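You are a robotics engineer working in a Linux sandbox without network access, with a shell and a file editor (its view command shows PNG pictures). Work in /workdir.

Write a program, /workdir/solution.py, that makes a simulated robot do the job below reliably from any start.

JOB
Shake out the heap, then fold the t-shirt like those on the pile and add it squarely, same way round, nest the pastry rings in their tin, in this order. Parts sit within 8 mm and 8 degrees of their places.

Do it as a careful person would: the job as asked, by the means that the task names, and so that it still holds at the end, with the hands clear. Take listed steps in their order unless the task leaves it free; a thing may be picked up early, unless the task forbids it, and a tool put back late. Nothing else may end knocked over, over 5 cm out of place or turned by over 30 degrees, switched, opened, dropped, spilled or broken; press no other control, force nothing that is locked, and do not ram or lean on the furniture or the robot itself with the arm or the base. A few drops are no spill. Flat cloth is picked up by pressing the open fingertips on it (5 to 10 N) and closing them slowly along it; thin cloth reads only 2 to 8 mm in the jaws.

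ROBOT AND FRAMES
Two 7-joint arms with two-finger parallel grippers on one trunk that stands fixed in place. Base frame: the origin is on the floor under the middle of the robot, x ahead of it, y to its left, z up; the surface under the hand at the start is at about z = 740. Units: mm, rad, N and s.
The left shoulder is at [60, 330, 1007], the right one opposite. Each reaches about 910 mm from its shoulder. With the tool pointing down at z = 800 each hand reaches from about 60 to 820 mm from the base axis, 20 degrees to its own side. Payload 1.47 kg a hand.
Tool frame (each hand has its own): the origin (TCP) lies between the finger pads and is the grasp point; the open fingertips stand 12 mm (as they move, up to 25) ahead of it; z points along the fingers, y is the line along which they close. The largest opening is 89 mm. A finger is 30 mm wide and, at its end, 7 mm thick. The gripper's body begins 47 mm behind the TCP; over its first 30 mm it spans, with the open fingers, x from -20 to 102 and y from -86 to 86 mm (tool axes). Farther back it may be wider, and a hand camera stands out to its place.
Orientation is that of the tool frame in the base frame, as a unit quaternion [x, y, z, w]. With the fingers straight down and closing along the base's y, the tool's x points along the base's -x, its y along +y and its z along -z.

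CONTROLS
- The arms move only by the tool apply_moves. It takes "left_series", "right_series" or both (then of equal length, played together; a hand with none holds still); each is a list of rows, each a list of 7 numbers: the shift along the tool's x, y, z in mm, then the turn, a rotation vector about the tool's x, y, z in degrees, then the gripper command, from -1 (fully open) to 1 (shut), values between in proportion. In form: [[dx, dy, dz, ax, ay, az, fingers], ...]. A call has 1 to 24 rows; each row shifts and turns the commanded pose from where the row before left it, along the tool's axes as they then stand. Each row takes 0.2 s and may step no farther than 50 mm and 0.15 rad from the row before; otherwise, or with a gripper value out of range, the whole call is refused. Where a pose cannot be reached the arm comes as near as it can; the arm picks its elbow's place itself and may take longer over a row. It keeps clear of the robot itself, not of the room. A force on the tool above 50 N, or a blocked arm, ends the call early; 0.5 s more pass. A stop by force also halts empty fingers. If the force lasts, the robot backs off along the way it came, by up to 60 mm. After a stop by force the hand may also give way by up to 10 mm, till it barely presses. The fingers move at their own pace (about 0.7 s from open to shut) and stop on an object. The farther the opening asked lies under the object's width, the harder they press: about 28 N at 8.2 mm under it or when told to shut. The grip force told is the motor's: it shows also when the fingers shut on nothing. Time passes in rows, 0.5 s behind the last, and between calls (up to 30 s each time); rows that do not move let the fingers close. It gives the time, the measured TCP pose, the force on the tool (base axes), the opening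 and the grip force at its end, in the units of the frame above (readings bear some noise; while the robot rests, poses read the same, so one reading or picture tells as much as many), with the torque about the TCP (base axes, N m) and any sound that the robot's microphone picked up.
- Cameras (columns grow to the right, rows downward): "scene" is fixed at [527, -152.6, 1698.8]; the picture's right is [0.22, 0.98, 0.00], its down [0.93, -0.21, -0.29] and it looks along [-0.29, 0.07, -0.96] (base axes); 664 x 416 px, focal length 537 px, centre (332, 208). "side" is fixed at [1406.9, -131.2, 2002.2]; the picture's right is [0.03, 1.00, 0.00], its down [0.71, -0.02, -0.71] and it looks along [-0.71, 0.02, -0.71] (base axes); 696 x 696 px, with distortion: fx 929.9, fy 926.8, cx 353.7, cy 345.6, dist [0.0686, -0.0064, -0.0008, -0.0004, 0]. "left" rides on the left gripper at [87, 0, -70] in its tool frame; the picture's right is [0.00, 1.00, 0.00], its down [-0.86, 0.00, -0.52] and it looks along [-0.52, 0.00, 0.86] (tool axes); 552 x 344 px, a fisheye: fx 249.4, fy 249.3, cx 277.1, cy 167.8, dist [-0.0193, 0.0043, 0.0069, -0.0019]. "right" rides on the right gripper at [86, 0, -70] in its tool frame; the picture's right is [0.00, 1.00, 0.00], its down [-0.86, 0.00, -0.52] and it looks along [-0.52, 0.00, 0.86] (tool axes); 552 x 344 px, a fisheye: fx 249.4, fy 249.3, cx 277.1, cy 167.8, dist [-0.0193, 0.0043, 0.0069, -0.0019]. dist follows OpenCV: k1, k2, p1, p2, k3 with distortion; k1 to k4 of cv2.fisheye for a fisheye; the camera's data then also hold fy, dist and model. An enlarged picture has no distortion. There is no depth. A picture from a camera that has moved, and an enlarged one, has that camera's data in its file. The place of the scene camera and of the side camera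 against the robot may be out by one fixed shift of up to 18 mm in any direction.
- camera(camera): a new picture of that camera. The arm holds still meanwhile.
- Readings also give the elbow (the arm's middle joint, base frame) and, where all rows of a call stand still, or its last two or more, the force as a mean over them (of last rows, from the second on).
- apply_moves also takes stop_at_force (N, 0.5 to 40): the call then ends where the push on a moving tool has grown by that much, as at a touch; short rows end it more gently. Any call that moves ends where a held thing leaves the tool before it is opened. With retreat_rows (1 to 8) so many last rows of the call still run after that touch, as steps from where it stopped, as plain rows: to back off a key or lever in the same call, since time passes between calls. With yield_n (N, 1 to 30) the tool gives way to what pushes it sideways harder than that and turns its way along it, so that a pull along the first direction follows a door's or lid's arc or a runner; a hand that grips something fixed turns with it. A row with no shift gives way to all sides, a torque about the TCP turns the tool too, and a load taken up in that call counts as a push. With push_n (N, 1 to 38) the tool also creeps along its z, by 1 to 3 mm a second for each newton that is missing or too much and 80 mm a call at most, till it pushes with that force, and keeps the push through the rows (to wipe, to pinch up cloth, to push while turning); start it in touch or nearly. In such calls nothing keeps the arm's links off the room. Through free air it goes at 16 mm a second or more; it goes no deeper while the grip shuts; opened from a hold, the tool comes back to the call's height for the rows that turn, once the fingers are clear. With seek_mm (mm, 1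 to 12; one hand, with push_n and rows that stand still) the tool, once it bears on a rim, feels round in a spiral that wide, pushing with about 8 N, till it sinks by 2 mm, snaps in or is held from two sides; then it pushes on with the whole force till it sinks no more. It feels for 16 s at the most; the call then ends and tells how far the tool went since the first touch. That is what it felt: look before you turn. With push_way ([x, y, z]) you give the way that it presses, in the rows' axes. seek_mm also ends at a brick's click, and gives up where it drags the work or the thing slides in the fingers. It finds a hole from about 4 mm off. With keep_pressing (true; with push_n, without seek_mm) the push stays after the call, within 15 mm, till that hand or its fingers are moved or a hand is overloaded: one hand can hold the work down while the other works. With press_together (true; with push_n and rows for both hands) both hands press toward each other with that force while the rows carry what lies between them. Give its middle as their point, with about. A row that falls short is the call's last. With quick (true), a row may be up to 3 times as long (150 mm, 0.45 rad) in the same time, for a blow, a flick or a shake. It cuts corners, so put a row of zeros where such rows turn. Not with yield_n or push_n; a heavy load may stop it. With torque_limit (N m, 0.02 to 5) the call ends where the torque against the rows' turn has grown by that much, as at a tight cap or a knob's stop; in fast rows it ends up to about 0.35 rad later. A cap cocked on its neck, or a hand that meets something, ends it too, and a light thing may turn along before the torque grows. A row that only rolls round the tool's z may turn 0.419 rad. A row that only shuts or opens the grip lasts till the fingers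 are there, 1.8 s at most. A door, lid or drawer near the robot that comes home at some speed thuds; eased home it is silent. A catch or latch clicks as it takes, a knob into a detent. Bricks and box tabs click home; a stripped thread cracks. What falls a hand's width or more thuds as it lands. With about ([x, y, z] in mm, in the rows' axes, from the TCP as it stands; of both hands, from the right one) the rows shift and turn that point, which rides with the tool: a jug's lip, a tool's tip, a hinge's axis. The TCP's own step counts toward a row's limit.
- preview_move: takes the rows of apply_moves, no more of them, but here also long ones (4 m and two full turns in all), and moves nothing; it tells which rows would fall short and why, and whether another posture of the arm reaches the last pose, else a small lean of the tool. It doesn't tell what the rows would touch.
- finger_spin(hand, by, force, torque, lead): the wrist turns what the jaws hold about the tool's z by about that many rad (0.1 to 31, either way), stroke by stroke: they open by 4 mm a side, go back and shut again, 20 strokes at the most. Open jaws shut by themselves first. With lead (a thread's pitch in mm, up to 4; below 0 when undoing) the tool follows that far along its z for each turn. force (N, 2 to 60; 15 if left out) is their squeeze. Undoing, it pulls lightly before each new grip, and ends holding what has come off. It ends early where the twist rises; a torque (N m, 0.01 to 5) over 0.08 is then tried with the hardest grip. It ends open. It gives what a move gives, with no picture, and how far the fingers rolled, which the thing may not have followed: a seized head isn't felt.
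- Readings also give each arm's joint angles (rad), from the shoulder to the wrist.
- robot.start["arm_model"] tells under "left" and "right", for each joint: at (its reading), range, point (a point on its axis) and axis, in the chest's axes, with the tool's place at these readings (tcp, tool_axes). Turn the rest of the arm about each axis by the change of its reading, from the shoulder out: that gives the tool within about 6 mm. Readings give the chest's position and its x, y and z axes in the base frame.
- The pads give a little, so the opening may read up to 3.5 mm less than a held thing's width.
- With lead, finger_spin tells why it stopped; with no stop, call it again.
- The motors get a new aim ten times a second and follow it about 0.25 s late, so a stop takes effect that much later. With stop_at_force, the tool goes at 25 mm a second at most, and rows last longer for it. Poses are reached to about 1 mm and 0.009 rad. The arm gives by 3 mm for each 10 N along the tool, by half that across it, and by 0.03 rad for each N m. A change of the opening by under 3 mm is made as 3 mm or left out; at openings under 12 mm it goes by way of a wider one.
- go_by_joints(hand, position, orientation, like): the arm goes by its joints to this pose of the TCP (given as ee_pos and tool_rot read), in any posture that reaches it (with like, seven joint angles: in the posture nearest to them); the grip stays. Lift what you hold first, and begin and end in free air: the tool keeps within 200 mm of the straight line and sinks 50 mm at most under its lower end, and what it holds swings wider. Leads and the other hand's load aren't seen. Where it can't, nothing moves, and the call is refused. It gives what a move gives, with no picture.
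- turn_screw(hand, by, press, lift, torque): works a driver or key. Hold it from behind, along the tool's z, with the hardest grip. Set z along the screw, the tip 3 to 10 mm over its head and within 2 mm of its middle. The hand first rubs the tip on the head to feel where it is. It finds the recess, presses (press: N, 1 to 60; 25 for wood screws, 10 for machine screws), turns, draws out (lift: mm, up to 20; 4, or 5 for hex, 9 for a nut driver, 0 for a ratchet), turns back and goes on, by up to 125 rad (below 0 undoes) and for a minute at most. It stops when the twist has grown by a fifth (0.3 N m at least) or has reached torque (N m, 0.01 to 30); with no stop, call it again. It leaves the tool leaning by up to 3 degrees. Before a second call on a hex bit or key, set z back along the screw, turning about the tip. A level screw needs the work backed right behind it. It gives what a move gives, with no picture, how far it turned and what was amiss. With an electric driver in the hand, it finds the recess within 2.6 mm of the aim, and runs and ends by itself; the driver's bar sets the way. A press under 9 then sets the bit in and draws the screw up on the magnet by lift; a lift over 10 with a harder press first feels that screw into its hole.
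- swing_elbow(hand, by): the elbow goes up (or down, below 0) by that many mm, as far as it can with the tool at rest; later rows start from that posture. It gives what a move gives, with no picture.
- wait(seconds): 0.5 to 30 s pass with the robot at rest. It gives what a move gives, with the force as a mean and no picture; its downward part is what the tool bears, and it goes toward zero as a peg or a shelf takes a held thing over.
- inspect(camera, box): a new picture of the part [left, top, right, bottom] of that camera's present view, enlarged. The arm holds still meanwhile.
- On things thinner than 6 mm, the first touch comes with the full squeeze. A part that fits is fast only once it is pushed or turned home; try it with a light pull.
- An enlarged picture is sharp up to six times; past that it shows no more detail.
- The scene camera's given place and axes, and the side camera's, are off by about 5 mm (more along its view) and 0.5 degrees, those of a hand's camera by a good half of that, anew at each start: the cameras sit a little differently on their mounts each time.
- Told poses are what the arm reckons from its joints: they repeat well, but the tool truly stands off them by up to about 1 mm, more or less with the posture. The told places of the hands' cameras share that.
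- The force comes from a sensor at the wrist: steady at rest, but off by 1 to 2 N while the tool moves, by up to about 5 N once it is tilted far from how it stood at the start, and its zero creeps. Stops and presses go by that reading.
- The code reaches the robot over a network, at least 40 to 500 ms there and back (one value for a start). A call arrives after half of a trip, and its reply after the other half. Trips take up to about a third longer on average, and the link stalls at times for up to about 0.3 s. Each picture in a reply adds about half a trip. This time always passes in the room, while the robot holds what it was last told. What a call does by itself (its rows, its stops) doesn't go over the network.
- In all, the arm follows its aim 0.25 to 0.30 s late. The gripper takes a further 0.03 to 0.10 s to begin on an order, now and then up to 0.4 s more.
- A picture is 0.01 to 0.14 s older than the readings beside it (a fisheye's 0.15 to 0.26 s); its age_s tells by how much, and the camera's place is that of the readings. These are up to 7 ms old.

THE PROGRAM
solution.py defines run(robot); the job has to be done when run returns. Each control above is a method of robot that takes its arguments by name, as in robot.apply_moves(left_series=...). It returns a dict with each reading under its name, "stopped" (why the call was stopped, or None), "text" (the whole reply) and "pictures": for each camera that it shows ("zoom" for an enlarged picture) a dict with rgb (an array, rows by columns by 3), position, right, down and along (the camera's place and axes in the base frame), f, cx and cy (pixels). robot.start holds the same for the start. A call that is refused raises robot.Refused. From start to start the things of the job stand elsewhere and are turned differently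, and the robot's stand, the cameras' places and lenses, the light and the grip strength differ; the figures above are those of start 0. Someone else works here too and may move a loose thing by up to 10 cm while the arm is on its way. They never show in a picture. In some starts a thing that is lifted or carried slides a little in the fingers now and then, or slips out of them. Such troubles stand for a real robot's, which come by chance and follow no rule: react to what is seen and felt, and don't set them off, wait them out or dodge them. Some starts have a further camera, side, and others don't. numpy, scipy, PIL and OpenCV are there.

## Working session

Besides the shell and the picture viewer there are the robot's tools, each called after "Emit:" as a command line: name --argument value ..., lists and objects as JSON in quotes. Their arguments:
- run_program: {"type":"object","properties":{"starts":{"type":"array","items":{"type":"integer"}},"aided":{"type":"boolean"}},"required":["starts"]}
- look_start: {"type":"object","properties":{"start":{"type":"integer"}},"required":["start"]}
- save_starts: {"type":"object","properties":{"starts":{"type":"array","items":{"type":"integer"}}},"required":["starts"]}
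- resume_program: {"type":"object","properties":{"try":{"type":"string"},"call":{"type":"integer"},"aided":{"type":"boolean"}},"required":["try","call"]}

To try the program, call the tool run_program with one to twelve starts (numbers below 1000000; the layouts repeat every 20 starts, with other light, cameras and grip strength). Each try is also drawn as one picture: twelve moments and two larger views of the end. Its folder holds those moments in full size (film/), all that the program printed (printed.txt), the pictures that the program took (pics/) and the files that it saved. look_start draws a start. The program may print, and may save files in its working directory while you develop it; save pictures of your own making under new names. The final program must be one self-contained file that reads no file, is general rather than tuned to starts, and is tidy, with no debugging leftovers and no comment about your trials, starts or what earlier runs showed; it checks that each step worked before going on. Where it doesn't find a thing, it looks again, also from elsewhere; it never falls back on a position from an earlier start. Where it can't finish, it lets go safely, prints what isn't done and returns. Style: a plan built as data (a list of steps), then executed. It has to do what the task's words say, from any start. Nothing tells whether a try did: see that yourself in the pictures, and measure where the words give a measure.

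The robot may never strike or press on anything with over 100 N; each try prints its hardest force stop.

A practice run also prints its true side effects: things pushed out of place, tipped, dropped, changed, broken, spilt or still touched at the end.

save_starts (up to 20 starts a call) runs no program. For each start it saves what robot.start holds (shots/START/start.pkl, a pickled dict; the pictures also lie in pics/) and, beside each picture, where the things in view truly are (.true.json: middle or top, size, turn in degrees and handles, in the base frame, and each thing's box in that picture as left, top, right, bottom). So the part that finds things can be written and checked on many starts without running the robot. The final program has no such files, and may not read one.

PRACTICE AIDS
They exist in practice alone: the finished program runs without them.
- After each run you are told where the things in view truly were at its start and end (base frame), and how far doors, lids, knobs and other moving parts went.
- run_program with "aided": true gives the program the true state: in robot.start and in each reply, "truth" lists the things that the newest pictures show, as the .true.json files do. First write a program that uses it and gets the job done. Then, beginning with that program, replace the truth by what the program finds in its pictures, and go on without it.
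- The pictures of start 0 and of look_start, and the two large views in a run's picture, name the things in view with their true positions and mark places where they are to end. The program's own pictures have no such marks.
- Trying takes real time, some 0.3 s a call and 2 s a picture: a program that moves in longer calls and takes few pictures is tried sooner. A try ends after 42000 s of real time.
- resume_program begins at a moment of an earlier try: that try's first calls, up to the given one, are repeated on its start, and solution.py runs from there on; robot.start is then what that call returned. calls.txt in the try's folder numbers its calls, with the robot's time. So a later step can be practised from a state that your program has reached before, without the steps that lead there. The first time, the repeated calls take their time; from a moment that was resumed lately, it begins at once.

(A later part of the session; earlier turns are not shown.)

```bash
cd /workdir; cat src/a_motion.py
```

```text
from collections import Counter, namedtuple
from functools import partial

import cv2
import numpy as np
from scipy import ndimage
from scipy.optimize import least_squares
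from scipy.signal import fftconvolve
from scipy.spatial.transform import Rotation

LEFT, RIGHT = HANDS = ('left', 'right')
OTHER = {LEFT: RIGHT, RIGHT: LEFT}
SIDE = {LEFT: 1, RIGHT: -1}
SHOULDER = {hand: np.array([60., 330. * SIDE[hand], 1007.]) for hand in HANDS}
CAMERA_ON_TOOL = np.array([86.5, 0., -70.])
FULL_GAP = 88.7
TABLE = 740.
TIP, FINGER = 24., 7.
UP = np.array([0., 0., 1.])
FAST, BRISK = 125., 80.
AREA_X, AREA_Y = (222., 720.), (-580., -115.)
PILE_TOP = 782.
FOLDED = np.array([229., 189.])
HALF_SHIRT = np.array([(0, 0), (0, 159), (252, 159), (247, 202), (323, 240), (390, 122), (430, 50), (419, 0)], float)
SHIRT_PARTS = {'hem': (0, 1), 'side': (1, 2), 'sleeve': (2, 5), 'shoulder': (5, 7)}
HEM_CORNER, SLEEVE_TIP, NECK_CORNER = HALF_SHIRT[[1, 4, 6]]
WIDEST_SPAN = 435.
CORNER_INSET, CORNER_GAP = 10., 30.
HEM_FLAP, PAST_NECK, STRIP_WIDTH, HEM_WIDTH = 78., 53., 185., 170.
FOLD_GAP, FOLD_RISE, FOLD_SLACK = 36., .75, {LEFT: 20., RIGHT: 42.}
EdgeGrip = namedtuple('EdgeGrip', 'inset gap lean')
HEM_GRIP, FOLD_GRIP = EdgeGrip(12., 36., 6.), EdgeGrip(8., 40., 22.)
SPLAY, CLOSEST_SPAN = 24., 140.
DRAG_HEIGHT, DRAG_SAG, DRAG_DRIFT, FOLD_LOSS, LEFT_LAG = 160., 76., 10., 15., 12.
BITE, OVERSHOOT, END_LEAN, END_HEIGHT, CARRY_SPLAYS, SQUARING = 29., 22., 10., 16., (14., 14.), .7
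Rim = namedtuple('Rim', 'diameter wall top')
TIN, TIN_FLOOR = Rim(68.7, 3.35, TABLE + 22), TABLE + 4
RING_HEIGHT, RING_GRIP = 32., 8.
RINGS = [Rim(diameter, 1.3, TABLE + RING_HEIGHT) for diameter in (58., 48.5, 39., 29.5, 20.)]
NEST_TOP = TIN_FLOOR + RING_HEIGHT
POINTING_DOWN = Rotation.from_euler('x', 180, degrees=True)


def unit(degrees):
    return np.array([np.cos(np.radians(degrees)), np.sin(np.radians(degrees))])


def axes(degrees):
    return np.array([unit(degrees), unit(degrees + 90)])


def bearing(v):
    return float(np.degrees(np.arctan2(v[1], v[0])))


def length(v):
    return float(np.linalg.norm(v))


def wrap(angle, around=0., period=360.):
    """The angle plus as many periods as bring it nearest to `around`."""
    return around + (angle - around + period / 2) % period - period / 2


def at(xy, z):
    return np.array([xy[0], xy[1], z], float)


def outward(hand, xy):
    return bearing(np.asarray(xy)[:2] - SHOULDER[hand][:2])


def tool_frame(spin, lean):
    """Fingers down, camera toward the bearing `spin`, then the fingers tipped toward `lean` (degrees)."""
    tip = Rotation.from_rotvec([lean[1], -lean[0], 0.], degrees=True)
    return tip * Rotation.from_euler('z', spin, degrees=True) * POINTING_DOWN


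def lean_needed(hand, place, lean=(0., 0.)):
    """How much the tool has to lean outward, on top of `lean`, for the wrist to stay within the arm's length."""
    more = np.arange(0., 80., .5)
    leans = np.radians(np.asarray(lean) + more[:, None] * unit(outward(hand, place)))
    tilt = np.linalg.norm(leans, axis=1, keepdims=True)
    ways = np.hstack([leans * np.sinc(tilt / np.pi), -np.cos(tilt)])
    wrist = place - 269 * ways - SHOULDER[hand]
    along = (wrist * ways).sum(1)
    across = np.linalg.norm(wrist - along[:, None] * ways, axis=1)
    return float(more[np.argmin(np.maximum(np.hypot(along, across - 76), 634.))])


def to(place=None, spin=None, lean=None, gap=None):
    """A goal for one hand; what is left out stays as it is."""
    nan = float('nan')
    return np.r_[[nan] * 3 if place is None else place, nan if spin is None else spin,
                 [nan] * 2 if lean is None else lean, nan if gap is None else gap].astype(float)


def fingertips(place, spin, lean, gap=None):
    """The goal that puts the tips of the nearly closed fingers at `place`."""
    return to(place - TIP * tool_frame(spin, lean).apply(UP), spin, lean, gap)


def abreast(middle, heading, span, lead, leans, splays):
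    """The goals for both hands in a row across `heading`, the fingers leaning toward it and the wrists splayed apart.

    The left hand stands off the row by the vector `lead`, the right one by as much the other way."""
    across, offset = unit(heading + 90), lead - at(unit(heading + 90), 0) * span / 2
    return {hand: fingertips(middle + SIDE[hand] * offset, heading + 90, lean * unit(heading) + SIDE[hand] * splay * across)
            for hand, lean, splay in zip(HANDS, leans, splays)}


AROUND = np.arange(360.)
CIRCLE = unit(AROUND).T
PARKED = {LEFT: to([330, 20, 1050], -55, (0, 0)), RIGHT: to([330, -540, 1120], 0, (0, 0))}


class Arms:
    """Moves both hands along paths given in the base frame. A pose is x, y, z, spin, lean (2), gap."""

    def __init__(self, robot):
        self.robot = robot
        self.read = dict(robot.start)
        self.pose = {}
        for hand in HANDS:
            frame = self.frame(hand)
            way = frame.apply(UP)
            lean = np.degrees(np.arccos(np.clip(-way[2], -1, 1))) * unit(bearing(way))
            spin = bearing((tool_frame(0., lean) * POINTING_DOWN).inv().apply(frame.apply([1., 0., 0.])))
            wrist = outward(hand, self.place(hand)) + SIDE[hand] * np.degrees(self.read[hand + '_joint angles'][6])
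            gap = self.opening(hand) if self.read[hand + '_grasp_force'] < 5 else 0.
            self.pose[hand] = to(self.place(hand), wrap(spin, wrist), lean, gap)

    def call(self, name, **arguments):
        reply = getattr(self.robot, name)(**arguments)
        self.read.update(reply)
        return reply

    def place(self, hand):
        return np.array(self.read[hand + '_ee_pos'], float)

    def frame(self, hand):
        return Rotation.from_quat(self.read[hand + '_tool_rot'])

    def opening(self, hand):
        return self.read[hand + '_opening']

    @staticmethod
    def reachable_frame(hand, pose):
        more = lean_needed(hand, pose[:3], pose[4:6])
        return tool_frame(pose[3], pose[4:6] + more * unit(outward(hand, pose)))

    def spread(self, poses, leg, step, turn):
        """The poses, one per row, that lead from `poses` through a leg at the given pace."""
        goals = {h: np.where(np.isnan(leg.get(h, to())), p, leg.get(h, to())) for h, p in poses.items()}
        share = np.linspace(0, 1, 25)
        cost = np.full(len(share) - 1, 1e-9)
        for h in poses:
            line = poses[h] + share[:, None] * (goals[h] - poses[h])
            frames = Rotation.concatenate([self.reachable_frame(h, p) for p in line])
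            cost = np.maximum.reduce([cost, np.linalg.norm(np.diff(line[:, :3], axis=0), axis=1) / step,
                                      (frames[:-1].inv() * frames[1:]).magnitude() / turn])
        rows = max(leg.get('rows', 1), int(np.ceil(cost.sum() - 1e-3)))
        stops = np.interp(np.arange(1, rows + 1) / rows, np.r_[0, np.cumsum(cost)] / cost.sum(), share)
        return [{h: poses[h] + s * (goals[h] - poses[h]) for h in poses} for s in stops]

    def move(self, *legs, step=48., **options):
        """Plays legs ({hand: goal}, with 'rows' to slow one down). Tells whether all of them ran."""
        quick = step > 50 or any(leg.get('step', 0) > 50 for leg in legs)
        most_step, most_turn = (149., .448) if quick else (49.8, .149)
        track = [{h: self.pose[h] for h in HANDS if any(h in leg for leg in legs)}]
        for leg in legs:
            pace = leg.get('step', step)
            track += self.spread(track[-1], leg, pace, min(.4, max(.135, pace / 300)) if quick else .135)
        if quick:
            options['quick'] = True
        for first in range(1, len(track), 24):
            part = track[first:first + 24]
            series = {}
            for h in part[0]:
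                place, frame, rows = self.place(h), self.frame(h), []
                for pose in (poses[h] for poses in part):
                    shift = frame.inv().apply(pose[:3] - place)
                    twist = (frame.inv() * self.reachable_frame(h, pose)).as_rotvec()
                    shift *= most_step / max(most_step, length(shift))
                    twist *= most_turn / max(most_turn, length(twist))
                    rows.append([*shift, *np.degrees(twist), np.clip(1 - 2 * pose[6] / FULL_GAP, -1, 1)])
                    place, frame = place + frame.apply(shift), frame * Rotation.from_rotvec(twist)
                series[h + '_series'] = np.round(rows, 5).tolist()
            stopped = self.call('apply_moves', **series, **options)['stopped']
            if 'push_n' not in options:
                stopped = stopped or any(length(p[:3] - self.place(h)) > 18 for h, p in part[-1].items())
            for h in part[0]:
                if stopped:
                    poses = [poses[h] for poses in track[first - 1:first + 24]]
                    self.pose[h] = min(poses[::-1], key=lambda p: length(p[:3] - self.place(h))).copy()
                else:
                    self.pose[h] = part[-1][h].copy()
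                if stopped or 'push_n' in options:
                    self.pose[h][:3] = self.place(h)
            if stopped:
                return False
        return True

    def askew(self, hand):
        """Whether the elbow has wandered off to one side."""
        return abs(self.read[hand + '_joint angles'][2]) > .42

    def take_posture(self, hand, goal):
        """Goes to a pose with the elbow up and the wrist unwound."""
        out = outward(hand, goal)
        like = np.radians([-SIDE[hand] * out, -25, 0, 110, 0, 70, SIDE[hand] * (goal[3] - out)])
        try:
            self.call('go_by_joints', hand=hand, position=goal[:3].tolist(), like=like.tolist(),
                      orientation=self.reachable_frame(hand, goal).as_quat().tolist())
        except self.robot.Refused:
            return
        self.pose[hand][:6] = goal[:6]


def viewpoint(xy, height, spin):
    """The goal that puts the hand's camera straight over xy, with the fingers out of its view."""
    lean = 22. * unit(spin)
    return to(at(xy, TABLE + height) - tool_frame(spin, lean).apply(CAMERA_ON_TOOL), spin, lean, FULL_GAP)


def project(picture, points):
    """Pixels of base-frame points in an enlarged (undistorted) picture."""
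    d = np.asarray(points, float) - picture['position']
    depth = np.maximum(d @ np.asarray(picture['along']), 1.)
    return np.stack([picture['f'] * (d @ np.asarray(picture['right'])) / depth + picture['cx'],
                     picture['f'] * (d @ np.asarray(picture['down'])) / depth + picture['cy']], -1)


def unproject(picture, pixels, z):
    """Where the rays through pixels meet the level plane at height z."""
    pixels = np.asarray(pixels, float)
    ray = (np.asarray(picture['along']) + (pixels[..., :1] - picture['cx']) / picture['f'] * picture['right']
           + (pixels[..., 1:] - picture['cy']) / picture['f'] * picture['down'])
    origin = np.asarray(picture['position'], float)
    return origin[:2] + ray[..., :2] * (z - origin[2]) / ray[..., 2:]
```

```bash
cd /workdir; cat src/b_vision.py
```

```text
class TopView:
    """A picture redrawn as seen from straight above, on the plane at height z."""
    CELL = 2.
    ORIGIN = np.array([130., -760.])
    SHAPE = (390, 520)

    def __init__(self, picture, z):
        self.z, self.eye = z, np.asarray(picture['position'], float)
        self.xy = self.ORIGIN + self.CELL * np.stack(np.indices(self.SHAPE), -1)
        pixels = project(picture, np.dstack([self.xy, np.full(self.SHAPE, z)])).astype(np.float32)
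        smooth = cv2.GaussianBlur(picture['rgb'].astype(np.float32), (0, 0), 1.)
        self.rgb = cv2.remap(smooth, pixels[..., 0], pixels[..., 1], cv2.INTER_LINEAR) + 8
        red, green, blue = np.moveaxis(self.rgb, -1, 0)
        self.pink = ndimage.binary_opening((red + blue > 2.37 * green) & (red > blue) & (blue > .95 * green))

    def hidden_by(self, corners, top):
        """The cells covered by a block that stands on the table."""
        seen = [self.eye[:2] + (corners - self.eye[:2]) * (self.eye[2] - self.z) / (self.eye[2] - z) for z in (TABLE, top)]
        cells = np.round((np.vstack(seen) - self.ORIGIN) / self.CELL).astype(np.int32)[:, ::-1]
        return cv2.fillConvexPoly(np.zeros(self.SHAPE, np.uint8), cv2.convexHull(cells), 1) > 0

    def patches(self, hidden=False):
        """The patches of cloth, the largest first."""
        pink = self.pink & ~np.asarray(hidden)
        labels, count = ndimage.label(ndimage.binary_fill_holes(ndimage.binary_closing(pink, iterations=2)))
        found = [labels == k for k in range(1, count + 1)]
        return [Patch(mask, self.xy[mask], ndimage.binary_erosion(mask, iterations=3) & ~pink)
                for mask in sorted(found, key=np.sum, reverse=True) if mask.sum() * self.CELL ** 2 > 6000]


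class Frame(namedtuple('Frame', 'origin heading')):
    """Axes on the table: `ahead` toward the collar, `left` across."""

    @property
    def ahead(self):
        return unit(self.heading)

    @property
    def left(self):
        return unit(self.heading + 90)

    def local(self, points):
        return (points - self.origin) @ np.array([self.ahead, self.left]).T

    def world(self, ahead, left):
        return self.origin + ahead * self.ahead + left * self.left

    def corners(self, size):
        return np.array([self.world(a * size[0] / 2, b * size[1] / 2) for a in (1, -1) for b in (1, -1)])


class Patch(namedtuple('Patch', 'mask points printed')):
    """The cells of a piece of cloth, their places, and the cells that show its print."""

    @property
    def area(self):
        return len(self.points) * TopView.CELL ** 2

    @property
    def face_up(self):
        return self.printed.sum() * TopView.CELL ** 2 > 1200

    def box(self):
        """The tightest rectangle: its frame, headed away from the print, and its length and width."""
        middle, size, angle = cv2.minAreaRect(self.points.astype(np.float32))
        if size[0] < size[1]:
            size, angle = size[::-1], angle + 90
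        collar = np.array(middle) - self.points[self.printed[self.mask]].mean(0) if self.face_up else unit(0)
        return Frame(np.array(middle), wrap(wrap(angle, bearing(collar), 180))), np.array(size) + TopView.CELL

    def inward(self, tip):
        """The way from a point of the outline into the cloth."""
        way = self.points[np.linalg.norm(self.points - tip, axis=1) < 50].mean(0) - tip
        return way / length(way)

    def corner(self, near, toward):
        """The cloth's corner that is nearest to a place and points toward a bearing."""
        distance = np.linalg.norm(self.points - near, axis=1)
        close = self.points[distance < distance.min() + 30]
        return close[np.argmax(close @ unit(toward))]

    def ends(self, frame, left, width=10.):
        """Where the cloth begins and ends along a line that runs ahead in a frame."""
        local = frame.local(self.points)
        off = abs(local[:, 1] - left)
        along = local[off < off.min() + width, 0]
        return along.min(), along.max()

    def flank(self, frame, side, stations):
        """How far the cloth reaches out to one side of a frame, at each station along it."""
        local = frame.local(self.points)
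        return np.array([np.max(side * local[abs(local[:, 0] - s) < 3, 1], initial=-500.) for s in stations])

    def centre_line(self, frame, stations):
        """The frame that runs along the middle of a folded shirt, and the shirt's width at each station."""
        left, right = (self.flank(frame, side, stations) for side in (1, -1))
        slope, offset = straight_line(stations, (left - right) / 2)
        return Frame(frame.world(0, offset), frame.heading + np.degrees(np.arctan(slope))), left + right

    def print_like(self, model, frame):
        """Where a frame on the model comes to lie when its print is laid over this one, and which share of it fits."""
        middle, radius = np.int32((frame.origin - TopView.ORIGIN) / TopView.CELL), 65
        template = np.pad(model.printed, radius)[tuple(slice(cell, cell + 2 * radius + 1) for cell in middle)]
        cell, score, turn = best_match(self.printed, template, np.arange(-24., 25., 1.5))
        return Frame(frame.origin + TopView.CELL * (cell - middle), frame.heading + turn), score / template.sum()


def straight_line(stations, values):
    """Slope and offset of the line through most of the values."""
    first, second = np.triu_indices(len(stations), 3)
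    slope = np.median((values[second] - values[first]) / (stations[second] - stations[first]))
    return slope, np.median(values - slope * stations)


def score_of(found):
    return found[1]


def best_match(image, template, turns):
    """The cell, score and turn at which a square template, turned about its middle, fits an image best."""
    radius = len(template) // 2
    padded = np.pad(np.float32(image), radius)

    def match(turn):
        turned = cv2.warpAffine(np.float32(template), cv2.getRotationMatrix2D((radius, radius), turn, 1), template.shape)
        _, score, _, cell = cv2.minMaxLoc(cv2.matchTemplate(padded, turned, cv2.TM_CCORR))
        return np.array(cell[::-1]), score, turn
    return max(map(match, turns), key=score_of)


def signed_distance(mask, cell):
    """How far each cell lies outside the mask; below zero within it."""
    return cell * np.where(mask, .5 - ndimage.distance_transform_edt(mask), ndimage.distance_transform_edt(~mask) - .5)


class Outline:
    """The outline of a spread t-shirt, laid over a patch of cloth as well as it goes. Its frame stands on the hem."""

    def __init__(self, patch, heading=0., within=180.):
        self.distance = signed_distance(patch.mask, TopView.CELL)
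        rough = self.search(patch.mask, heading + np.arange(-within, within, 3.))
        samples = np.vstack([self.samples(part, side) for part in SHIRT_PARTS for side in (1, -1)])
        best = least_squares(lambda x: self.misses(Frame(x[:2], x[2]), samples), [*rough.origin, rough.heading],
                             loss='arctan', f_scale=6, x_scale=[1, 1, .25]).x
        self.frame = Frame(best[:2], wrap(best[2]))

    @staticmethod
    def search(mask, headings):
        cell, radius, middle = 2 * TopView.CELL, 75, NECK_CORNER[0] / 2
        polygon = np.vstack([HALF_SHIRT, HALF_SHIRT[-2:0:-1] * [1, -1]]) - [middle, 0]
        shape = cv2.fillPoly(np.zeros((2 * radius + 1,) * 2, np.uint8), [np.int32(polygon[:, ::-1] / cell + radius + .5)], 1) > 0
        distance = signed_distance(shape, cell)
        weights = .35 * shape - np.sign(distance) * np.clip(1.5 - abs(distance) / 12, 0, 1)
        cloth = cv2.resize(np.float32(mask), None, fx=.5, fy=.5, interpolation=cv2.INTER_AREA)
        place, _, heading = best_match(cloth, weights, headings)
        return Frame(TopView.ORIGIN + cell * place - middle * unit(heading), heading)

    @staticmethod
    def samples(part, side):
        first, last = SHIRT_PARTS[part]
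        edges = zip(HALF_SHIRT[first:last], HALF_SHIRT[first + 1:last + 1])
        return np.vstack([np.linspace(a, b, int(length(b - a) / 7), endpoint=False) for a, b in edges]) * [1, side]

    def misses(self, frame, samples):
        cells = (frame.origin + samples @ np.array([frame.ahead, frame.left]) - TopView.ORIGIN) / TopView.CELL
        return ndimage.map_coordinates(self.distance, cells.T, order=1, mode='nearest')

    def shows(self, part, *sides):
        """Whether the cloth follows this part of the outline on the given sides (1 left, -1 right)."""
        return all(np.mean(abs(self.misses(self.frame, self.samples(part, side))) < 12) > .68 for side in sides)

    def heads(self, heading):
        return abs(wrap(self.frame.heading - heading)) < 26

    def place(self, point, side):
        return self.frame.world(point[0], side * point[1])


class Edges:
    """The edges that a picture shows on a level square."""

    def __init__(self, picture, xy, z, reach, cell):
        steps = np.arange(-reach, reach + cell / 2, cell)
        self.cell, self.xy = cell, np.asarray(xy) + np.stack(np.meshgrid(steps, steps, indexing='ij'), -1)
        self.eye = picture['position'] - at(xy, z)
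        pixels = project(picture, np.dstack([self.xy, np.full(self.xy.shape[:2], z)])).astype(np.float32)
        self.rgb = 12 + cv2.remap(picture['rgb'].astype(np.float32), pixels[..., 0], pixels[..., 1], cv2.INTER_CUBIC,
                                  borderMode=cv2.BORDER_REPLICATE).clip(0)
        slope = np.gradient(cv2.GaussianBlur(np.log(self.rgb[..., :2].mean(2)), (0, 0), .6 + .2 / cell), cell)
        self.strength, self.way = np.tanh(np.hypot(*slope) / .06), np.arctan2(slope[1], slope[0])
        self.blue = np.clip(3 * (self.rgb[..., 2] / self.rgb[..., 0] - 1.2), 0, 1)

    def mean_at(self, values, offsets, weights=1.):
        """For each cell, the weighted mean of the values at these offsets from it."""
        cells = np.round(offsets / self.cell).astype(int)
        middle = abs(cells).max()
        kernel = np.zeros((2 * middle + 1,) * 2, complex)
        np.add.at(kernel, tuple((middle - cells).T), weights)
        return fftconvolve(values, kernel / len(cells), 'same').real

    def facing(self, offsets, bearings, orders):
        """How well the edges at these offsets face the given ways. Order 1 asks for the brighter side to lie that way."""
        return np.mean([self.mean_at(self.strength * np.exp(1j * n * self.way), offsets, np.exp(-1j * n * np.radians(bearings)))
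                        for n in orders], 0)

    def best(self, scores):
        cell = np.unravel_index(np.argmax(scores), scores.shape)
        return self.xy[cell], scores[cell]

    def rim(self, rim, allowed=True):
        """The middle of a rim that is brighter than its inside, and how well it shows, from 0 to 1."""
        inner = self.facing(CIRCLE * (rim.diameter / 2 - rim.wall), AROUND, (1, 2, 4))
        return self.best(allowed * (.7 * inner + .3 * self.facing(CIRCLE * rim.diameter / 2, AROUND, (2, 4))))

    def tilted(self, ring, allowed):
        """The middle, score and direction of tilt of a ring's rim that shows as an ellipse."""
        def fit(squash, axis):
            rim, normals = CIRCLE * [squash, 1] * (ring.diameter - ring.wall) / 2 @ axes(axis), CIRCLE * [1, squash]
            return *self.best(allowed * self.facing(rim, np.degrees(np.arctan2(*normals.T[::-1])) + axis, (2, 4))), axis
        return max((fit(squash, axis) for squash in (.93, .85, .77, .68) for axis in range(0, 180, 12)), key=score_of)

    def tin(self, allowed=True):
        on_rim, beside = (self.mean_at(self.blue, CIRCLE * (TIN.diameter / 2 + out)) for out in (-TIN.wall / 2, 8))
        return self.best(allowed * (on_rim - beside))

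    def is_blue(self, xy, rim):
        cells = (xy + CIRCLE * (rim.diameter - rim.wall) / 2 - self.xy[0, 0]) / self.cell
        return ndimage.map_coordinates(self.blue, cells.T, order=1, mode='nearest').mean() > .5

    def lying(self, ring, step, allowed):
        """The middle, score and axis of a ring on its side: two arches, joined by shading that runs along its axis."""
        arch, lines = ring.diameter / 2 * unit(np.linspace(15, 165, 31)).T, np.linspace(-.75, .75, 9)
        rise = arch[:, 1:] / (self.eye[2] - arch[:, 1:])

        def fit(axis):
            def seen(along):
                points = along * RING_HEIGHT / 2 * unit(axis) + arch[:, :1] * unit(axis + 90)
                return points + (points - self.eye[:2]) * rise
            ends = [self.facing(end, np.degrees(np.arctan2(*np.gradient(end, axis=0).T[::-1])) + 90, (2, 4)) for end in (seen(-1), seen(1))]
            sides = np.array([(a * RING_HEIGHT, b * ring.diameter) for a in lines for b in (-1, 1)]) / 2 @ axes(axis)
            runs = self.facing(np.vstack([seen(a) for a in lines]), axis + 90, [2]) + self.facing(sides, axis + 90, (2, 4)) / 2
            return *self.best(allowed * np.cbrt(np.prod(np.clip([*ends, runs], 0, 1), 0))), axis
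        return max(map(fit, np.arange(0., 180., step)), key=score_of)

    def within(self, distance, xy):
        return np.linalg.norm(self.xy - xy, axis=2) < distance
```

```bash
cd /workdir; cat src/c_shirt.py
```

```text
class Stopped(Exception):
    """A move or a grip did not come off."""


Grip = namedtuple('Grip', 'xy spin inward tip', defaults=[(0., 0.)])


def shaking(places, way):
    return [{**{hand: to(place + k * np.array(way, float)) for hand, place in places.items()}, 'step': 140}
            for k in (1, -1, 1, -1, 0)]


class Job:
    """The robot and what it has seen so far."""

    def __init__(self, robot):
        self.arms = Arms(robot)
        self.pile = self.pile_size = self.model = self.cloth = self.shirt = self.folded = self.dropped_at = None
        self.span, self.face_up, self.on_pile = 0., False, False
        self.tin = self.socket = self.side_error = self.depth_error = None
        self.rings, self.mistaken, self.nested, self.overviews = {}, {}, [], []

    def go(self, *legs, **options):
        """Moves, and says so if the hands did not get there."""
        if not self.arms.move(*legs, **options):
            raise Stopped(self.arms.read['stopped'] or 'a pose is out of reach')

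    def park(self):
        """Brings the hands up and out of each other's way, one after the other."""
        for hand in HANDS:
            place = self.arms.place(hand)
            if place[2] < 880:
                self.arms.move({hand: to(at(place, 900), lean=(0, 0))}, step=BRISK)
        for hand in HANDS:
            if not self.holds(hand) and (not self.arms.move({hand: PARKED[hand]}, step=FAST) or self.arms.askew(hand)):
                self.arms.take_posture(hand, PARKED[hand])

    def picture_from(self, hand, goal, first=()):
        if not self.arms.move(*first, {hand: goal}, step=FAST):
            self.park()
            self.arms.move({hand: goal}, step=FAST)
        if self.arms.askew(hand) or length(self.arms.place(hand) - goal[:3]) > 18:
            self.arms.take_posture(hand, goal)
        return self.arms.call('inspect', camera=hand, box=[147, 3, 407, 263])['pictures']['zoom']

    def look_at_cloth(self, hand=RIGHT, first=(), over=(450, -350), height=560, z=TABLE + 4):
        for xy, height in ((over, height), ((380, -280), 600), ((500, -400), 600)):
            view = TopView(self.picture_from(hand, viewpoint(xy, height, 0. if hand == RIGHT else -55.), first), z)
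            found = view.patches(view.hidden_by(self.pile.corners(self.pile_size + 22), PILE_TOP))
            if found:
                self.cloth = found[0]
                return self.cloth
            first = ()
        raise Stopped('the t-shirt is not to be seen')

    def let_go_and_look(self, hands, stroke=(0., 0.), **where):
        """Opens the hands, takes them away and looks at the cloth."""
        away = {LEFT: PARKED[LEFT], RIGHT: to([450, -420, 1000])}
        return self.look_at_cloth(first=self.letting_go(hands, stroke=stroke) + [{hand: away[hand] for hand in hands}], **where)

    def view_of_pile(self, xy, height, z, first=()):
        return TopView(self.picture_from(LEFT, viewpoint(xy, height, outward(LEFT, xy)), first), z)

    def look_at_pile(self, over, height):
        """Finds the pile: the patch that shows its print and fills its rectangle."""
        for shift in ((0, 0), (60, -60), (-60, 60)):
            for patch in self.view_of_pile(np.add(over, shift), height, PILE_TOP - 10).patches():
                frame, size = patch.box()
                if patch.face_up and patch.area > .83 * size.prod() and abs(size - FOLDED).max() < 32:
                    self.pile, self.pile_size, self.model = frame, size, patch
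                    return
        raise Stopped('the pile is not to be seen')

    def clear_of_pile(self, margin):
        """The y that leaves this margin to the right of the pile."""
        return self.pile.corners(self.pile_size)[:, 1].min() - margin

    def holds(self, *hands):
        return all(.7 < self.arms.opening(hand) < 26 and self.arms.pose[hand][6] < 1 for hand in hands)

    def check_hold(self, *hands):
        if not self.holds(*hands):
            raise Stopped('the cloth slipped out')

    def tip(self, hand):
        return self.arms.place(hand) + TIP * self.arms.frame(hand).apply(UP)

    def tips_apart(self):
        return length(self.tip(LEFT) - self.tip(RIGHT))

    def pinch(self, grips, gap, hover):
        """Presses the open fingertips on the cloth and closes them along it."""
        arms, over, down = self.arms, {}, {}
        for hand, (xy, spin, _, tip) in grips.items():
            needed = lean_needed(hand, at(xy, TABLE + TIP))
            lean = np.clip(1.1 * needed / (unit(spin) @ unit(outward(hand, xy))), -40, 40) if needed else 0.
            height = max(hover, 22. * (xy[1] < AREA_Y[0] + 25)) + 15 * abs(np.sin(np.radians(lean)))
            over[hand] = fingertips(at(xy, TABLE + height + 45), spin, lean * unit(spin) + tip, gap)
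            down[hand] = fingertips(at(xy, TABLE + height), spin, lean * unit(spin) + tip)
        self.go(over, {**down, 'step': 35}, step=FAST)
        start = {hand: arms.pose[hand][:3].copy() for hand in grips}
        wait = 6 + int(max(start[hand][2] - TABLE - TIP - 8 for hand in grips) / 3.2)
        legs = [{**{hand: to() for hand in grips}, 'rows': int(np.clip(wait, 6, 10))}]
        for n, narrower in enumerate([*np.arange(gap - 5, 11, -5.), 0, 0, 0]):
            legs.append({hand: to(start[hand] + at(unit(grip.spin), 0) * 1.4 * (1 - n % 2), gap=narrower)
                         for hand, grip in grips.items()})
        arms.move(*legs, push_n=8)

    def pick_up(self, grips, gap, hover=8.):
        """Pinches until each hand has cloth; a hand that missed tries again farther in."""
        for attempt in range(3):
            self.pinch(grips, gap + 6 * attempt, hover)
            grips = {hand: grip._replace(xy=grip.xy + 6 * grip.inward) for hand, grip in grips.items() if not self.holds(hand)}
            if not grips:
                return
            self.go({hand: to(self.arms.place(hand) + 30 * UP, gap=gap) for hand in grips})
        raise Stopped('the fingers closed on nothing')

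    def free_points(self, hand):
        """The cloth that this hand can pinch without touching anything else."""
        points = self.cloth.points
        free = ((points[:, 0] > AREA_X[0]) & (points[:, 0] < AREA_X[1]) & (points[:, 1] > AREA_Y[0] - 15)
                & (points[:, 1] < AREA_Y[1]) & (np.linalg.norm(points - SHOULDER[hand][:2], axis=1) < 825)
                & (np.linalg.norm(points - SHOULDER[hand][:2], axis=1) > 215))
        if not free.any():
            raise Stopped('the cloth lies out of reach')
        return points[free]

    def farthest(self, hand, origin):
        points = self.free_points(hand)
        return points[np.argmax(np.linalg.norm(points - origin, axis=1))]

    def pick_corners(self, corners):
        grips = {}
        for hand, corner in corners.items():
            points = self.free_points(hand)
            corner = points[np.argmin(np.linalg.norm(points - corner, axis=1))]
            inward, out = self.cloth.inward(corner), outward(hand, corner)
            spin = out if lean_needed(hand, at(corner, TABLE + TIP)) else wrap(bearing(inward), out, 180)
            grips[hand] = Grip(corner + CORNER_INSET * inward, spin, inward)
        self.pick_up(grips, CORNER_GAP, 12)

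    def pick_up_end(self, frame, grip):
        """Takes the folded shirt by the two corners at the end away from its collar.

        Returns their middle, their span, and how far the left hand's corner lies ahead of the middle."""
        end = self.cloth.ends(frame, 0, 40)[0]
        left, right = (self.cloth.flank(frame, side, end + np.arange(20, 51, 10)).mean() for side in (1, -1))
        span, spin, lean, grips = max(left + right - 38, CLOSEST_SPAN), frame.heading + 90, grip.lean * frame.ahead, {}
        for hand in HANDS:
            out = (left - right - SIDE[hand] * span) / 2
            edge = self.cloth.ends(frame, out + 8 * SIDE[hand], 12)[0]
            grips[hand] = Grip(frame.world(edge + grip.inset, out), spin, frame.ahead, lean)

        def beside(hand, shift):
            return fingertips(at(grips[hand].xy + shift, 890), spin, lean, grip.gap)
        self.go({LEFT: beside(LEFT, (-20, 220))}, step=FAST)
        self.arms.take_posture(RIGHT, beside(RIGHT, (0, -30)))
        self.pick_up({RIGHT: grips[RIGHT]}, grip.gap, 14 + grip.lean / 2)
        self.go({RIGHT: fingertips(self.tip(RIGHT) + 9 * UP, spin, lean - SPLAY * frame.left)}, {LEFT: beside(LEFT, (-20, 70)), 'step': BRISK})
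        self.pick_up({LEFT: grips[LEFT]}, grip.gap, 14 + grip.lean / 2)
        left, right = (self.tip(hand)[:2] for hand in HANDS)
        return (left + right) / 2, (right - left) @ frame.left + 3, (left - right) @ frame.ahead / 2

    def letting_go(self, hands, gap=32, stroke=(0., 0.)):
        """The legs that open these hands, stroke flat what they held, and lift them."""
        pose, stroke = self.arms.pose, at(stroke, 1.5)
        return [{**{hand: to(pose[hand][:3] + UP * 1.5, gap=gap) for hand in hands}, 'rows': 3},
                {**{hand: to(pose[hand][:3] + stroke, lean=pose[hand][4:6] + stroke[:2] / 4.7) for hand in hands}, 'step': 20},
                {**{hand: to(pose[hand][:3] + stroke + 70 * UP) for hand in hands}, 'step': 35}]

    def hang_and_lay(self, span, spins, hang, ends, start_y, widen=0.):
        """Lifts the shirt in both hands, shakes it, and lays it toward the robot till the hands are at `ends`.

        `hang` is how far it hangs under them; `widen` is added to their span if the cloth is still slack."""
        def row(x, z):
            return {hand: np.array([x, start_y + SIDE[hand] * span / 2, z]) for hand in HANDS}
        start_x, start_z = ends[LEFT][0] + hang + 32, TABLE + TIP + hang - 4
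        top = row(520, max(start_z + 50, 1220))
        now = {hand: self.arms.place(hand) for hand in HANDS}
        lifted = max(900., *(p[2] for p in now.values()))
        middle, was = at(sum(now.values()) / 2, 0), now[LEFT] - now[RIGHT]
        half_turned = at(unit((90 + wrap(bearing(was), 90)) / 2), 0) * min(span, length(was)) / 2
        halfway = {hand: (middle + at(sum(top.values()) / 2, 0)) / 2 + SIDE[hand] * half_turned + 1060 * UP for hand in HANDS}
        self.go({hand: to(at(.7 * now[hand] + .3 * halfway[hand], lifted)) for hand in HANDS}, {hand: to(halfway[hand]) for hand in HANDS},
                {hand: to(top[hand], spin, (0, 0)) for hand, spin in zip(HANDS, spins)}, *shaking(top, (45, 0, 0)),
                {**{hand: to(p) for hand, p in row(start_x, start_z).items()}, 'step': 60}, step=BRISK)
        self.check_hold(*HANDS)
        if self.arms.read['right_wrist_force'][1] - self.arms.read['left_wrist_force'][1] < 1.6:
            span = min(WIDEST_SPAN, span + widen)
        self.go({LEFT: to(ends[LEFT]), RIGHT: to([ends[RIGHT][0], ends[LEFT][1] - span + 3, ends[RIGHT][1]])})
        self.check_hold(*HANDS)


def survey(job):
    job.arms.take_posture(RIGHT, viewpoint((450, -350), 560, 0.))
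    job.arms.take_posture(LEFT, viewpoint((560, 0), 520, outward(LEFT, (560, 0))))
    job.look_at_pile((560, 0), 520)


def shake_heap(job):
    """Grabs the shirt from above, as a heap or off the pile where it did not lie neatly, shakes it and drops it."""
    if job.on_pile:
        middle, clear, top = job.pile.origin, 1170., np.array([420, -270, 1170.])
        job.go({LEFT: PARKED[LEFT]}, {RIGHT: to(at(middle, 950), 0, (0, 0))}, step=FAST)
        job.pick_up({RIGHT: Grip(middle, outward(RIGHT, middle), np.zeros(2))}, 60, PILE_TOP - TABLE + 24)
        job.on_pile = False
    else:
        middle = job.look_at_cloth(first=[{LEFT: PARKED[LEFT]}], z=TABLE + 50).points.mean(0)
        clear, top = 980., np.array([400, -250, 1150.])
        for height in (93, 60, 35):
            job.go({RIGHT: to(at(middle, TABLE + 160), 0, (0, 0), FULL_GAP)}, {RIGHT: to(at(middle, TABLE + height)), 'step': 35},
                   {RIGHT: to(gap=0)}, {RIGHT: to(), 'rows': 3}, step=FAST)
            if job.holds(RIGHT):
                break
    job.dropped_at = np.array([440., -470.])
    job.go({RIGHT: to(at(middle, clear))}, {RIGHT: to(top, 0)}, *shaking({RIGHT: top}, (0, 0, 50)),
           {RIGHT: to([340, -200, 1080]), 'step': 45}, {RIGHT: to(at(job.dropped_at, 775)), 'step': 48}, step=BRISK)


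def take_a_corner(job):
    """The part that trails farthest behind a dragged shirt is one of its corners."""
    if any(job.holds(hand) for hand in HANDS) and job.dropped_at is None:
        return
    cloth = job.look_at_cloth(first=job.letting_go(HANDS, 50) + [{LEFT: PARKED[LEFT]}])
    corner = job.farthest(RIGHT, cloth.points.mean(0) if job.dropped_at is None else job.dropped_at)
    job.dropped_at = None
    hand = LEFT if length(corner - SHOULDER[LEFT][:2]) < 825 else RIGHT
    job.go({OTHER[hand]: PARKED[OTHER[hand]]}, step=FAST)
    job.pick_corners({hand: corner})


def take_the_far_corner(job):
    holder = LEFT if job.holds(LEFT) else RIGHT
    free = OTHER[holder]
    top, start, end = {LEFT: ([480, -290, 1320.], [545, -355, 1265], [250, -150, 930]),
                       RIGHT: ([480, -330, 1320.], [560, -215, 1265], [260, -500, 900])}[holder]
    if length(job.arms.place(free) - PARKED[free][:3]) > 30:
        job.go(*job.letting_go([free]), {free: PARKED[free]}, step=FAST)
    place = job.arms.place(holder)
    job.go({holder: to(at(place, max(place[2], 900)))}, {holder: to(top, PARKED[holder][3], (0, 0))},
           *shaking({holder: np.array(top)}, (0, 0, 45)), {holder: to(start), 'step': 40}, {holder: to(end), 'step': 48}, step=BRISK)
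    job.look_at_cloth(free, over=(490, -390) if free == RIGHT else (440, -240))
    job.pick_corners({free: job.farthest(free, end[:2])})
    job.span = min(WIDEST_SPAN, job.tips_apart() + 35)


def spread_till_the_hem_shows(job):
    """Lays the shirt out from both hands, one of them taking the corner that hung lowest, till its hem lies open."""
    kept = 0
    for _ in range(6):
        job.hang_and_lay(job.span, (-55, 0), 355, {LEFT: (252, -150, 778), RIGHT: (262, 778)}, min(-330, -165 - job.span / 2), 22)
        left, right = (job.tip(hand)[:2] for hand in HANDS)
        cloth = job.let_go_and_look([RIGHT])
        job.shirt = shirt = Outline(cloth)
        if shirt.shows('hem', 1, -1) and (shirt.shows('side', 1) or shirt.shows('side', -1)):
            if shirt.heads(-90) and cloth.area > 95e3 and length(shirt.place(HEM_CORNER, -1) - left) < 60:
                return
            if shirt.heads(180) and cloth.area > 70e3 or shirt.heads(0) and cloth.area > 100e3:
                job.go(*job.letting_go([LEFT]), {LEFT: to([330, -90, 900])}, step=FAST)
                return
        points = job.free_points(RIGHT)
        lowest, kept = points[np.argmax(points @ unit(bearing(left - right) - 90))], kept + 1
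        nearer_left = length(lowest - left) < length(lowest - right) - 30
        if (nearer_left or cloth.area < 55e3 or kept > 3) and length(lowest - SHOULDER[LEFT][:2]) < 830:
            job.go(*job.letting_go([LEFT]), {LEFT: to([330, -90, 900])}, step=FAST)
            job.pick_corners({LEFT: lowest, RIGHT: cloth.corner(right, -90)})
            kept = 0
        else:
            job.pick_corners({RIGHT: lowest})
        job.span = min(WIDEST_SPAN, job.tips_apart() + 28)
    job.go(*job.letting_go([LEFT]), {LEFT: PARKED[LEFT]}, step=FAST)
    raise Stopped('the hem does not show')


def lay_flat(job):
    """Takes the hem by its corners and lays the shirt out, collar ahead."""
    frame = job.shirt.frame
    corners = [job.cloth.corner(job.shirt.place(HEM_CORNER, side), frame.heading + 135 * side) for side in (1, -1)]
    left, right = sorted(corners, key=lambda xy: xy @ unit(-45))
    across, grips = (left - right) / length(left - right), {}
    turn = wrap(90 - bearing(across))
    for hand, corner in zip(HANDS, (left, right)):
        if not job.holds(hand):
            spin = wrap(frame.heading + 90, outward(hand, corner) - 45 - turn / 2, 180)
            grips[hand] = Grip(corner + 11 * frame.ahead - 19 * SIDE[hand] * across, spin, frame.ahead)
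    job.pick_up(grips, 32)
    span = job.tips_apart() + 16
    job.hang_and_lay(span, [wrap(90, job.arms.pose[hand][3] + turn, 180) for hand in HANDS], 425,
                     {LEFT: (280, span / 2 - 328, 770), RIGHT: (280, 770)}, min(-335, job.clear_of_pile(170)), 10)
    cloth = job.let_go_and_look(HANDS, stroke=(-28., 0.))
    job.shirt, job.face_up = Outline(cloth, 0., 21.), cloth.face_up
    if not (any(job.shirt.shows(part, 1, -1) for part in ('hem', 'side')) and cloth.area > 105e3):
        raise Stopped('the t-shirt does not lie flat')


def flip_by_fold_line(job):
    """Lifts the shirt along the line of its left fold and lays it over, across the table, that side folded on top."""
    cloth, frame = job.cloth, job.shirt.frame
    local = frame.local(cloth.points)
    local = local[(local[:, 1] > -10) & (local[:, 1] < 110)]
    at_hem = np.median(cloth.flank(frame, 1, np.arange(50, 130, 10))) - HEM_FLAP
    at_neck = np.clip(local[np.argmax(local @ [1, .25]), 1], 25, 70) + PAST_NECK
    ends = {LEFT: frame.world(cloth.ends(frame, at_hem)[0] + 21, at_hem),
            RIGHT: frame.world(cloth.ends(frame, at_neck, 3)[1] - 26, at_neck)}
    heading = bearing(ends[RIGHT] - ends[LEFT])
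    job.go({LEFT: to(at(ends[LEFT] + [0, 110], 850), heading, (0, 0)), RIGHT: to(at(ends[RIGHT], 900), heading, (0, 0))}, step=FAST)
    job.pick_up({hand: Grip(xy, heading, SIDE[hand] * frame.ahead) for hand, xy in ends.items()}, FOLD_GAP)
    span = job.tips_apart() + 8
    job.hang_and_lay(span, (-90, -90), 335, {LEFT: (260, -176, 772), RIGHT: (274, 772)}, min(-178, job.clear_of_pile(8)) - span / 2)
    cloth = job.let_go_and_look(HANDS, over=(420, -360), height=520)
    job.shirt, job.face_up = Outline(cloth, -86., 15.), cloth.face_up or not job.face_up


def near_fold(job):
    """How far the folded edge lies from the shirt's middle, at the hem and at the shoulder."""
    stations = np.arange(40., 371., 10.)
    slope, offset = straight_line(stations, job.cloth.flank(job.shirt.frame, -1, stations))
    return offset + slope * np.array([20., 380.])


def fold_first_side(job):
    """Each flip turns the shirt over and smooths its free side; the one that leaves it face down is the fold."""
    for _ in range(5):
        flip_by_fold_line(job)
        shirt = job.shirt
        if job.cloth.area < 88e3 or np.ptp(job.cloth.ends(shirt.frame, 0, 75)) < 390:
            break
        at_hem, at_shoulder = near_fold(job)
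        at_hem += np.median(job.cloth.flank(shirt.frame, 1, np.arange(20, 91, 10)))
        smooth = all(shirt.shows(part, 1) for part in ('hem', 'side', 'shoulder'))
        if smooth and not job.face_up and 212 < at_hem < 268 and abs(at_shoulder - STRIP_WIDTH / 2) < 15:
            return
    raise Stopped('the first fold does not lie right')


def fold_second_side(job):
    """Turns the far side over, by its hem corner and its sleeve."""
    cloth, frame = job.cloth, job.shirt.frame
    near = near_fold(job)
    hem = frame.local(cloth.corner(job.shirt.place(HEM_CORNER, 1), frame.heading + 135))
    sleeve = frame.local(cloth.corner(job.shirt.place(SLEEVE_TIP, 1), frame.heading + 75))
    lines = min(HEM_WIDTH - near[0], hem[1] - 64), STRIP_WIDTH / 2
    starts = {LEFT: hem + [20, -11], RIGHT: sleeve + [-6, -21]}
    job.go({LEFT: to(at(frame.world(*starts[LEFT]) + [-40, 60], 900), frame.heading, (0, 0))}, step=FAST)
    job.pick_up({hand: Grip(frame.world(*p), frame.heading, -frame.left) for hand, p in starts.items()}, 32)
    legs = [{} for _ in range(9)]
    for hand, (along, out) in starts.items():
        flap = out - np.interp(along, (20, 380), lines)
        for n, leg in enumerate(legs, 1):
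            share = n / len(legs)
            xy = frame.world(along, out - (flap - FOLD_SLACK[hand] / 2) * (1 - np.cos(np.pi * share)))
            height = TABLE + 4 + 14 * share + FOLD_RISE * (flap - FOLD_SLACK[hand] / 2) * np.sin(np.pi * share)
            leg[hand] = fingertips(at(xy, height), frame.heading, share * (30 if hand == LEFT else 8) * frame.left)
    job.go(*legs)
    job.check_hold(*HANDS)
    cloth = job.let_go_and_look(HANDS, -24 * frame.left, over=frame.world(215, 0) + [40, 0], height=470, z=TABLE + 9)
    job.folded, widths = cloth.centre_line(frame, cloth.ends(frame, 0, 40)[0] + np.arange(20., 371., 10.))
    if not (150 < np.median(widths) < 205 and np.sort(widths)[-3] < 214):
        raise Stopped('the second fold does not lie right')


def fold_and_collar(job):
    """How far along the folded shirt's frame its two ends lie."""
    return job.cloth.ends(job.folded, 0, 40)[0], job.cloth.ends(job.folded, 0, 75)[1]


def fold_in_half(job):
    """Draws the shirt to the left by its hem, within reach of both hands, and turns the hem over onto the chest."""
    frame, (hem, collar) = job.folded, fold_and_collar(job)
    middle, span, lead = job.pick_up_end(frame, HEM_GRIP)
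    free = collar - frame.local(middle)[0] - HEM_GRIP.gap / 2
    fold, flap = hem + 8, free - FOLDED[0] - FOLD_LOSS

    def hands(ahead, left, height, lead, leans):
        return abreast(at(frame.world(fold + ahead, left), TABLE + height), frame.heading, span, lead, leans, (0., SPLAY))
    drag = [hands(ahead, left, height, at(lead * frame.ahead, 0), (lean, 6))
            for ahead, left, height, lean in ((-5, 0, 60, 15), (FOLDED[0] - free + DRAG_SAG, DRAG_DRIFT, DRAG_HEIGHT, 30))]
    arc = [hands(flap * along, DRAG_DRIFT * up, 22 + (flap - 28) * up, -(lead + LEFT_LAG * along) * at(along * frame.ahead, up),
                 (30, -.28 * angle)) for angle in range(0, 91, 15) for up, along in [unit(angle)]]
    job.go(*drag, *arc, step=36)
    job.check_hold(*HANDS)
    cloth = job.let_go_and_look(HANDS, 24 * frame.ahead, over=frame.world(fold + 115, 0) + [30, 0], height=430, z=TABLE + 12)
    if abs(cloth.box()[1] - FOLDED).max() > 40:
        raise Stopped('the hem does not lie on the chest')
    job.folded, _ = cloth.centre_line(frame, fold_and_collar(job)[0] + np.arange(30., 181., 6.))


def add_to_pile(job):
    """Lifts the folded shirt by the corners of its fold, turns it, and lays it on the pile from the collar on."""
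    job.look_at_pile(job.pile.origin, 420)
    pile, frame, size = job.pile, job.folded, np.ptp(fold_and_collar(job))
    middle, span, lead = job.pick_up_end(frame, FOLD_GRIP)
    hang, end, back = size - BITE, BITE - size / 2, wrap(pile.heading + 180, frame.heading - 90)
    lifted, far = middle + 30 * frame.ahead, pile.world(end + hang + OVERSHOOT, 0)

    def hands(xy, z, heading, leans, toward_collar=-UP):
        return abreast(at(xy, z), heading, span, SQUARING * lead * toward_collar, leans, CARRY_SPLAYS)
    carry = [hands(lifted + share ** 1.3 * (far - lifted), PILE_TOP + hang + 30, np.interp(share, (0, .75), (frame.heading, back)),
                   (np.interp(share, (0, .6, 1), (30, 0, -22)), -22 * share)) for share in np.linspace(0, 1, 9)]
    job.go(abreast(at(lifted, TABLE + 90), frame.heading, span, at(lead * frame.ahead, 0), (25, 10), (0., SPLAY)), *carry, step=40)
    job.check_hold(*HANDS)
    job.go(hands(far, PILE_TOP + hang - 8, back, (-22, -22)),
           hands(pile.world(end, 0), PILE_TOP + END_HEIGHT, back, (-END_LEAN, -END_LEAN), at(pile.ahead, 0)), step=28)
    job.check_hold(*HANDS)
    job.on_pile = True
    job.go(*job.letting_go(HANDS, 28, -32 * pile.ahead), {RIGHT: PARKED[RIGHT]}, step=FAST)


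def check_pile(job):
    """The print has to lie like that of the shirt under it, the collar in the middle, and no edge may stand out."""
    pile, view = job.pile, job.view_of_pile(job.pile.origin, 420, PILE_TOP + 10)
    for patch in view.patches():
        if patch.face_up and length(patch.points.mean(0) - pile.origin) < 60:
            chest, share = patch.print_like(job.model, pile)
            ahead, left = pile.local(chest.world(FOLDED[0] / 2 - 15, 0)) - [FOLDED[0] / 2 - 15, 0]
            overhang = (np.percentile(abs(pile.local(patch.points)), 99.7, axis=0) - FOLDED / 2).max()
            if share > .45 and abs(chest.heading - pile.heading) < 8 and abs(ahead) < 24 and abs(left) < 20 and overhang < 16:
                return
    raise Stopped('the t-shirt does not lie squarely on the pile')
```

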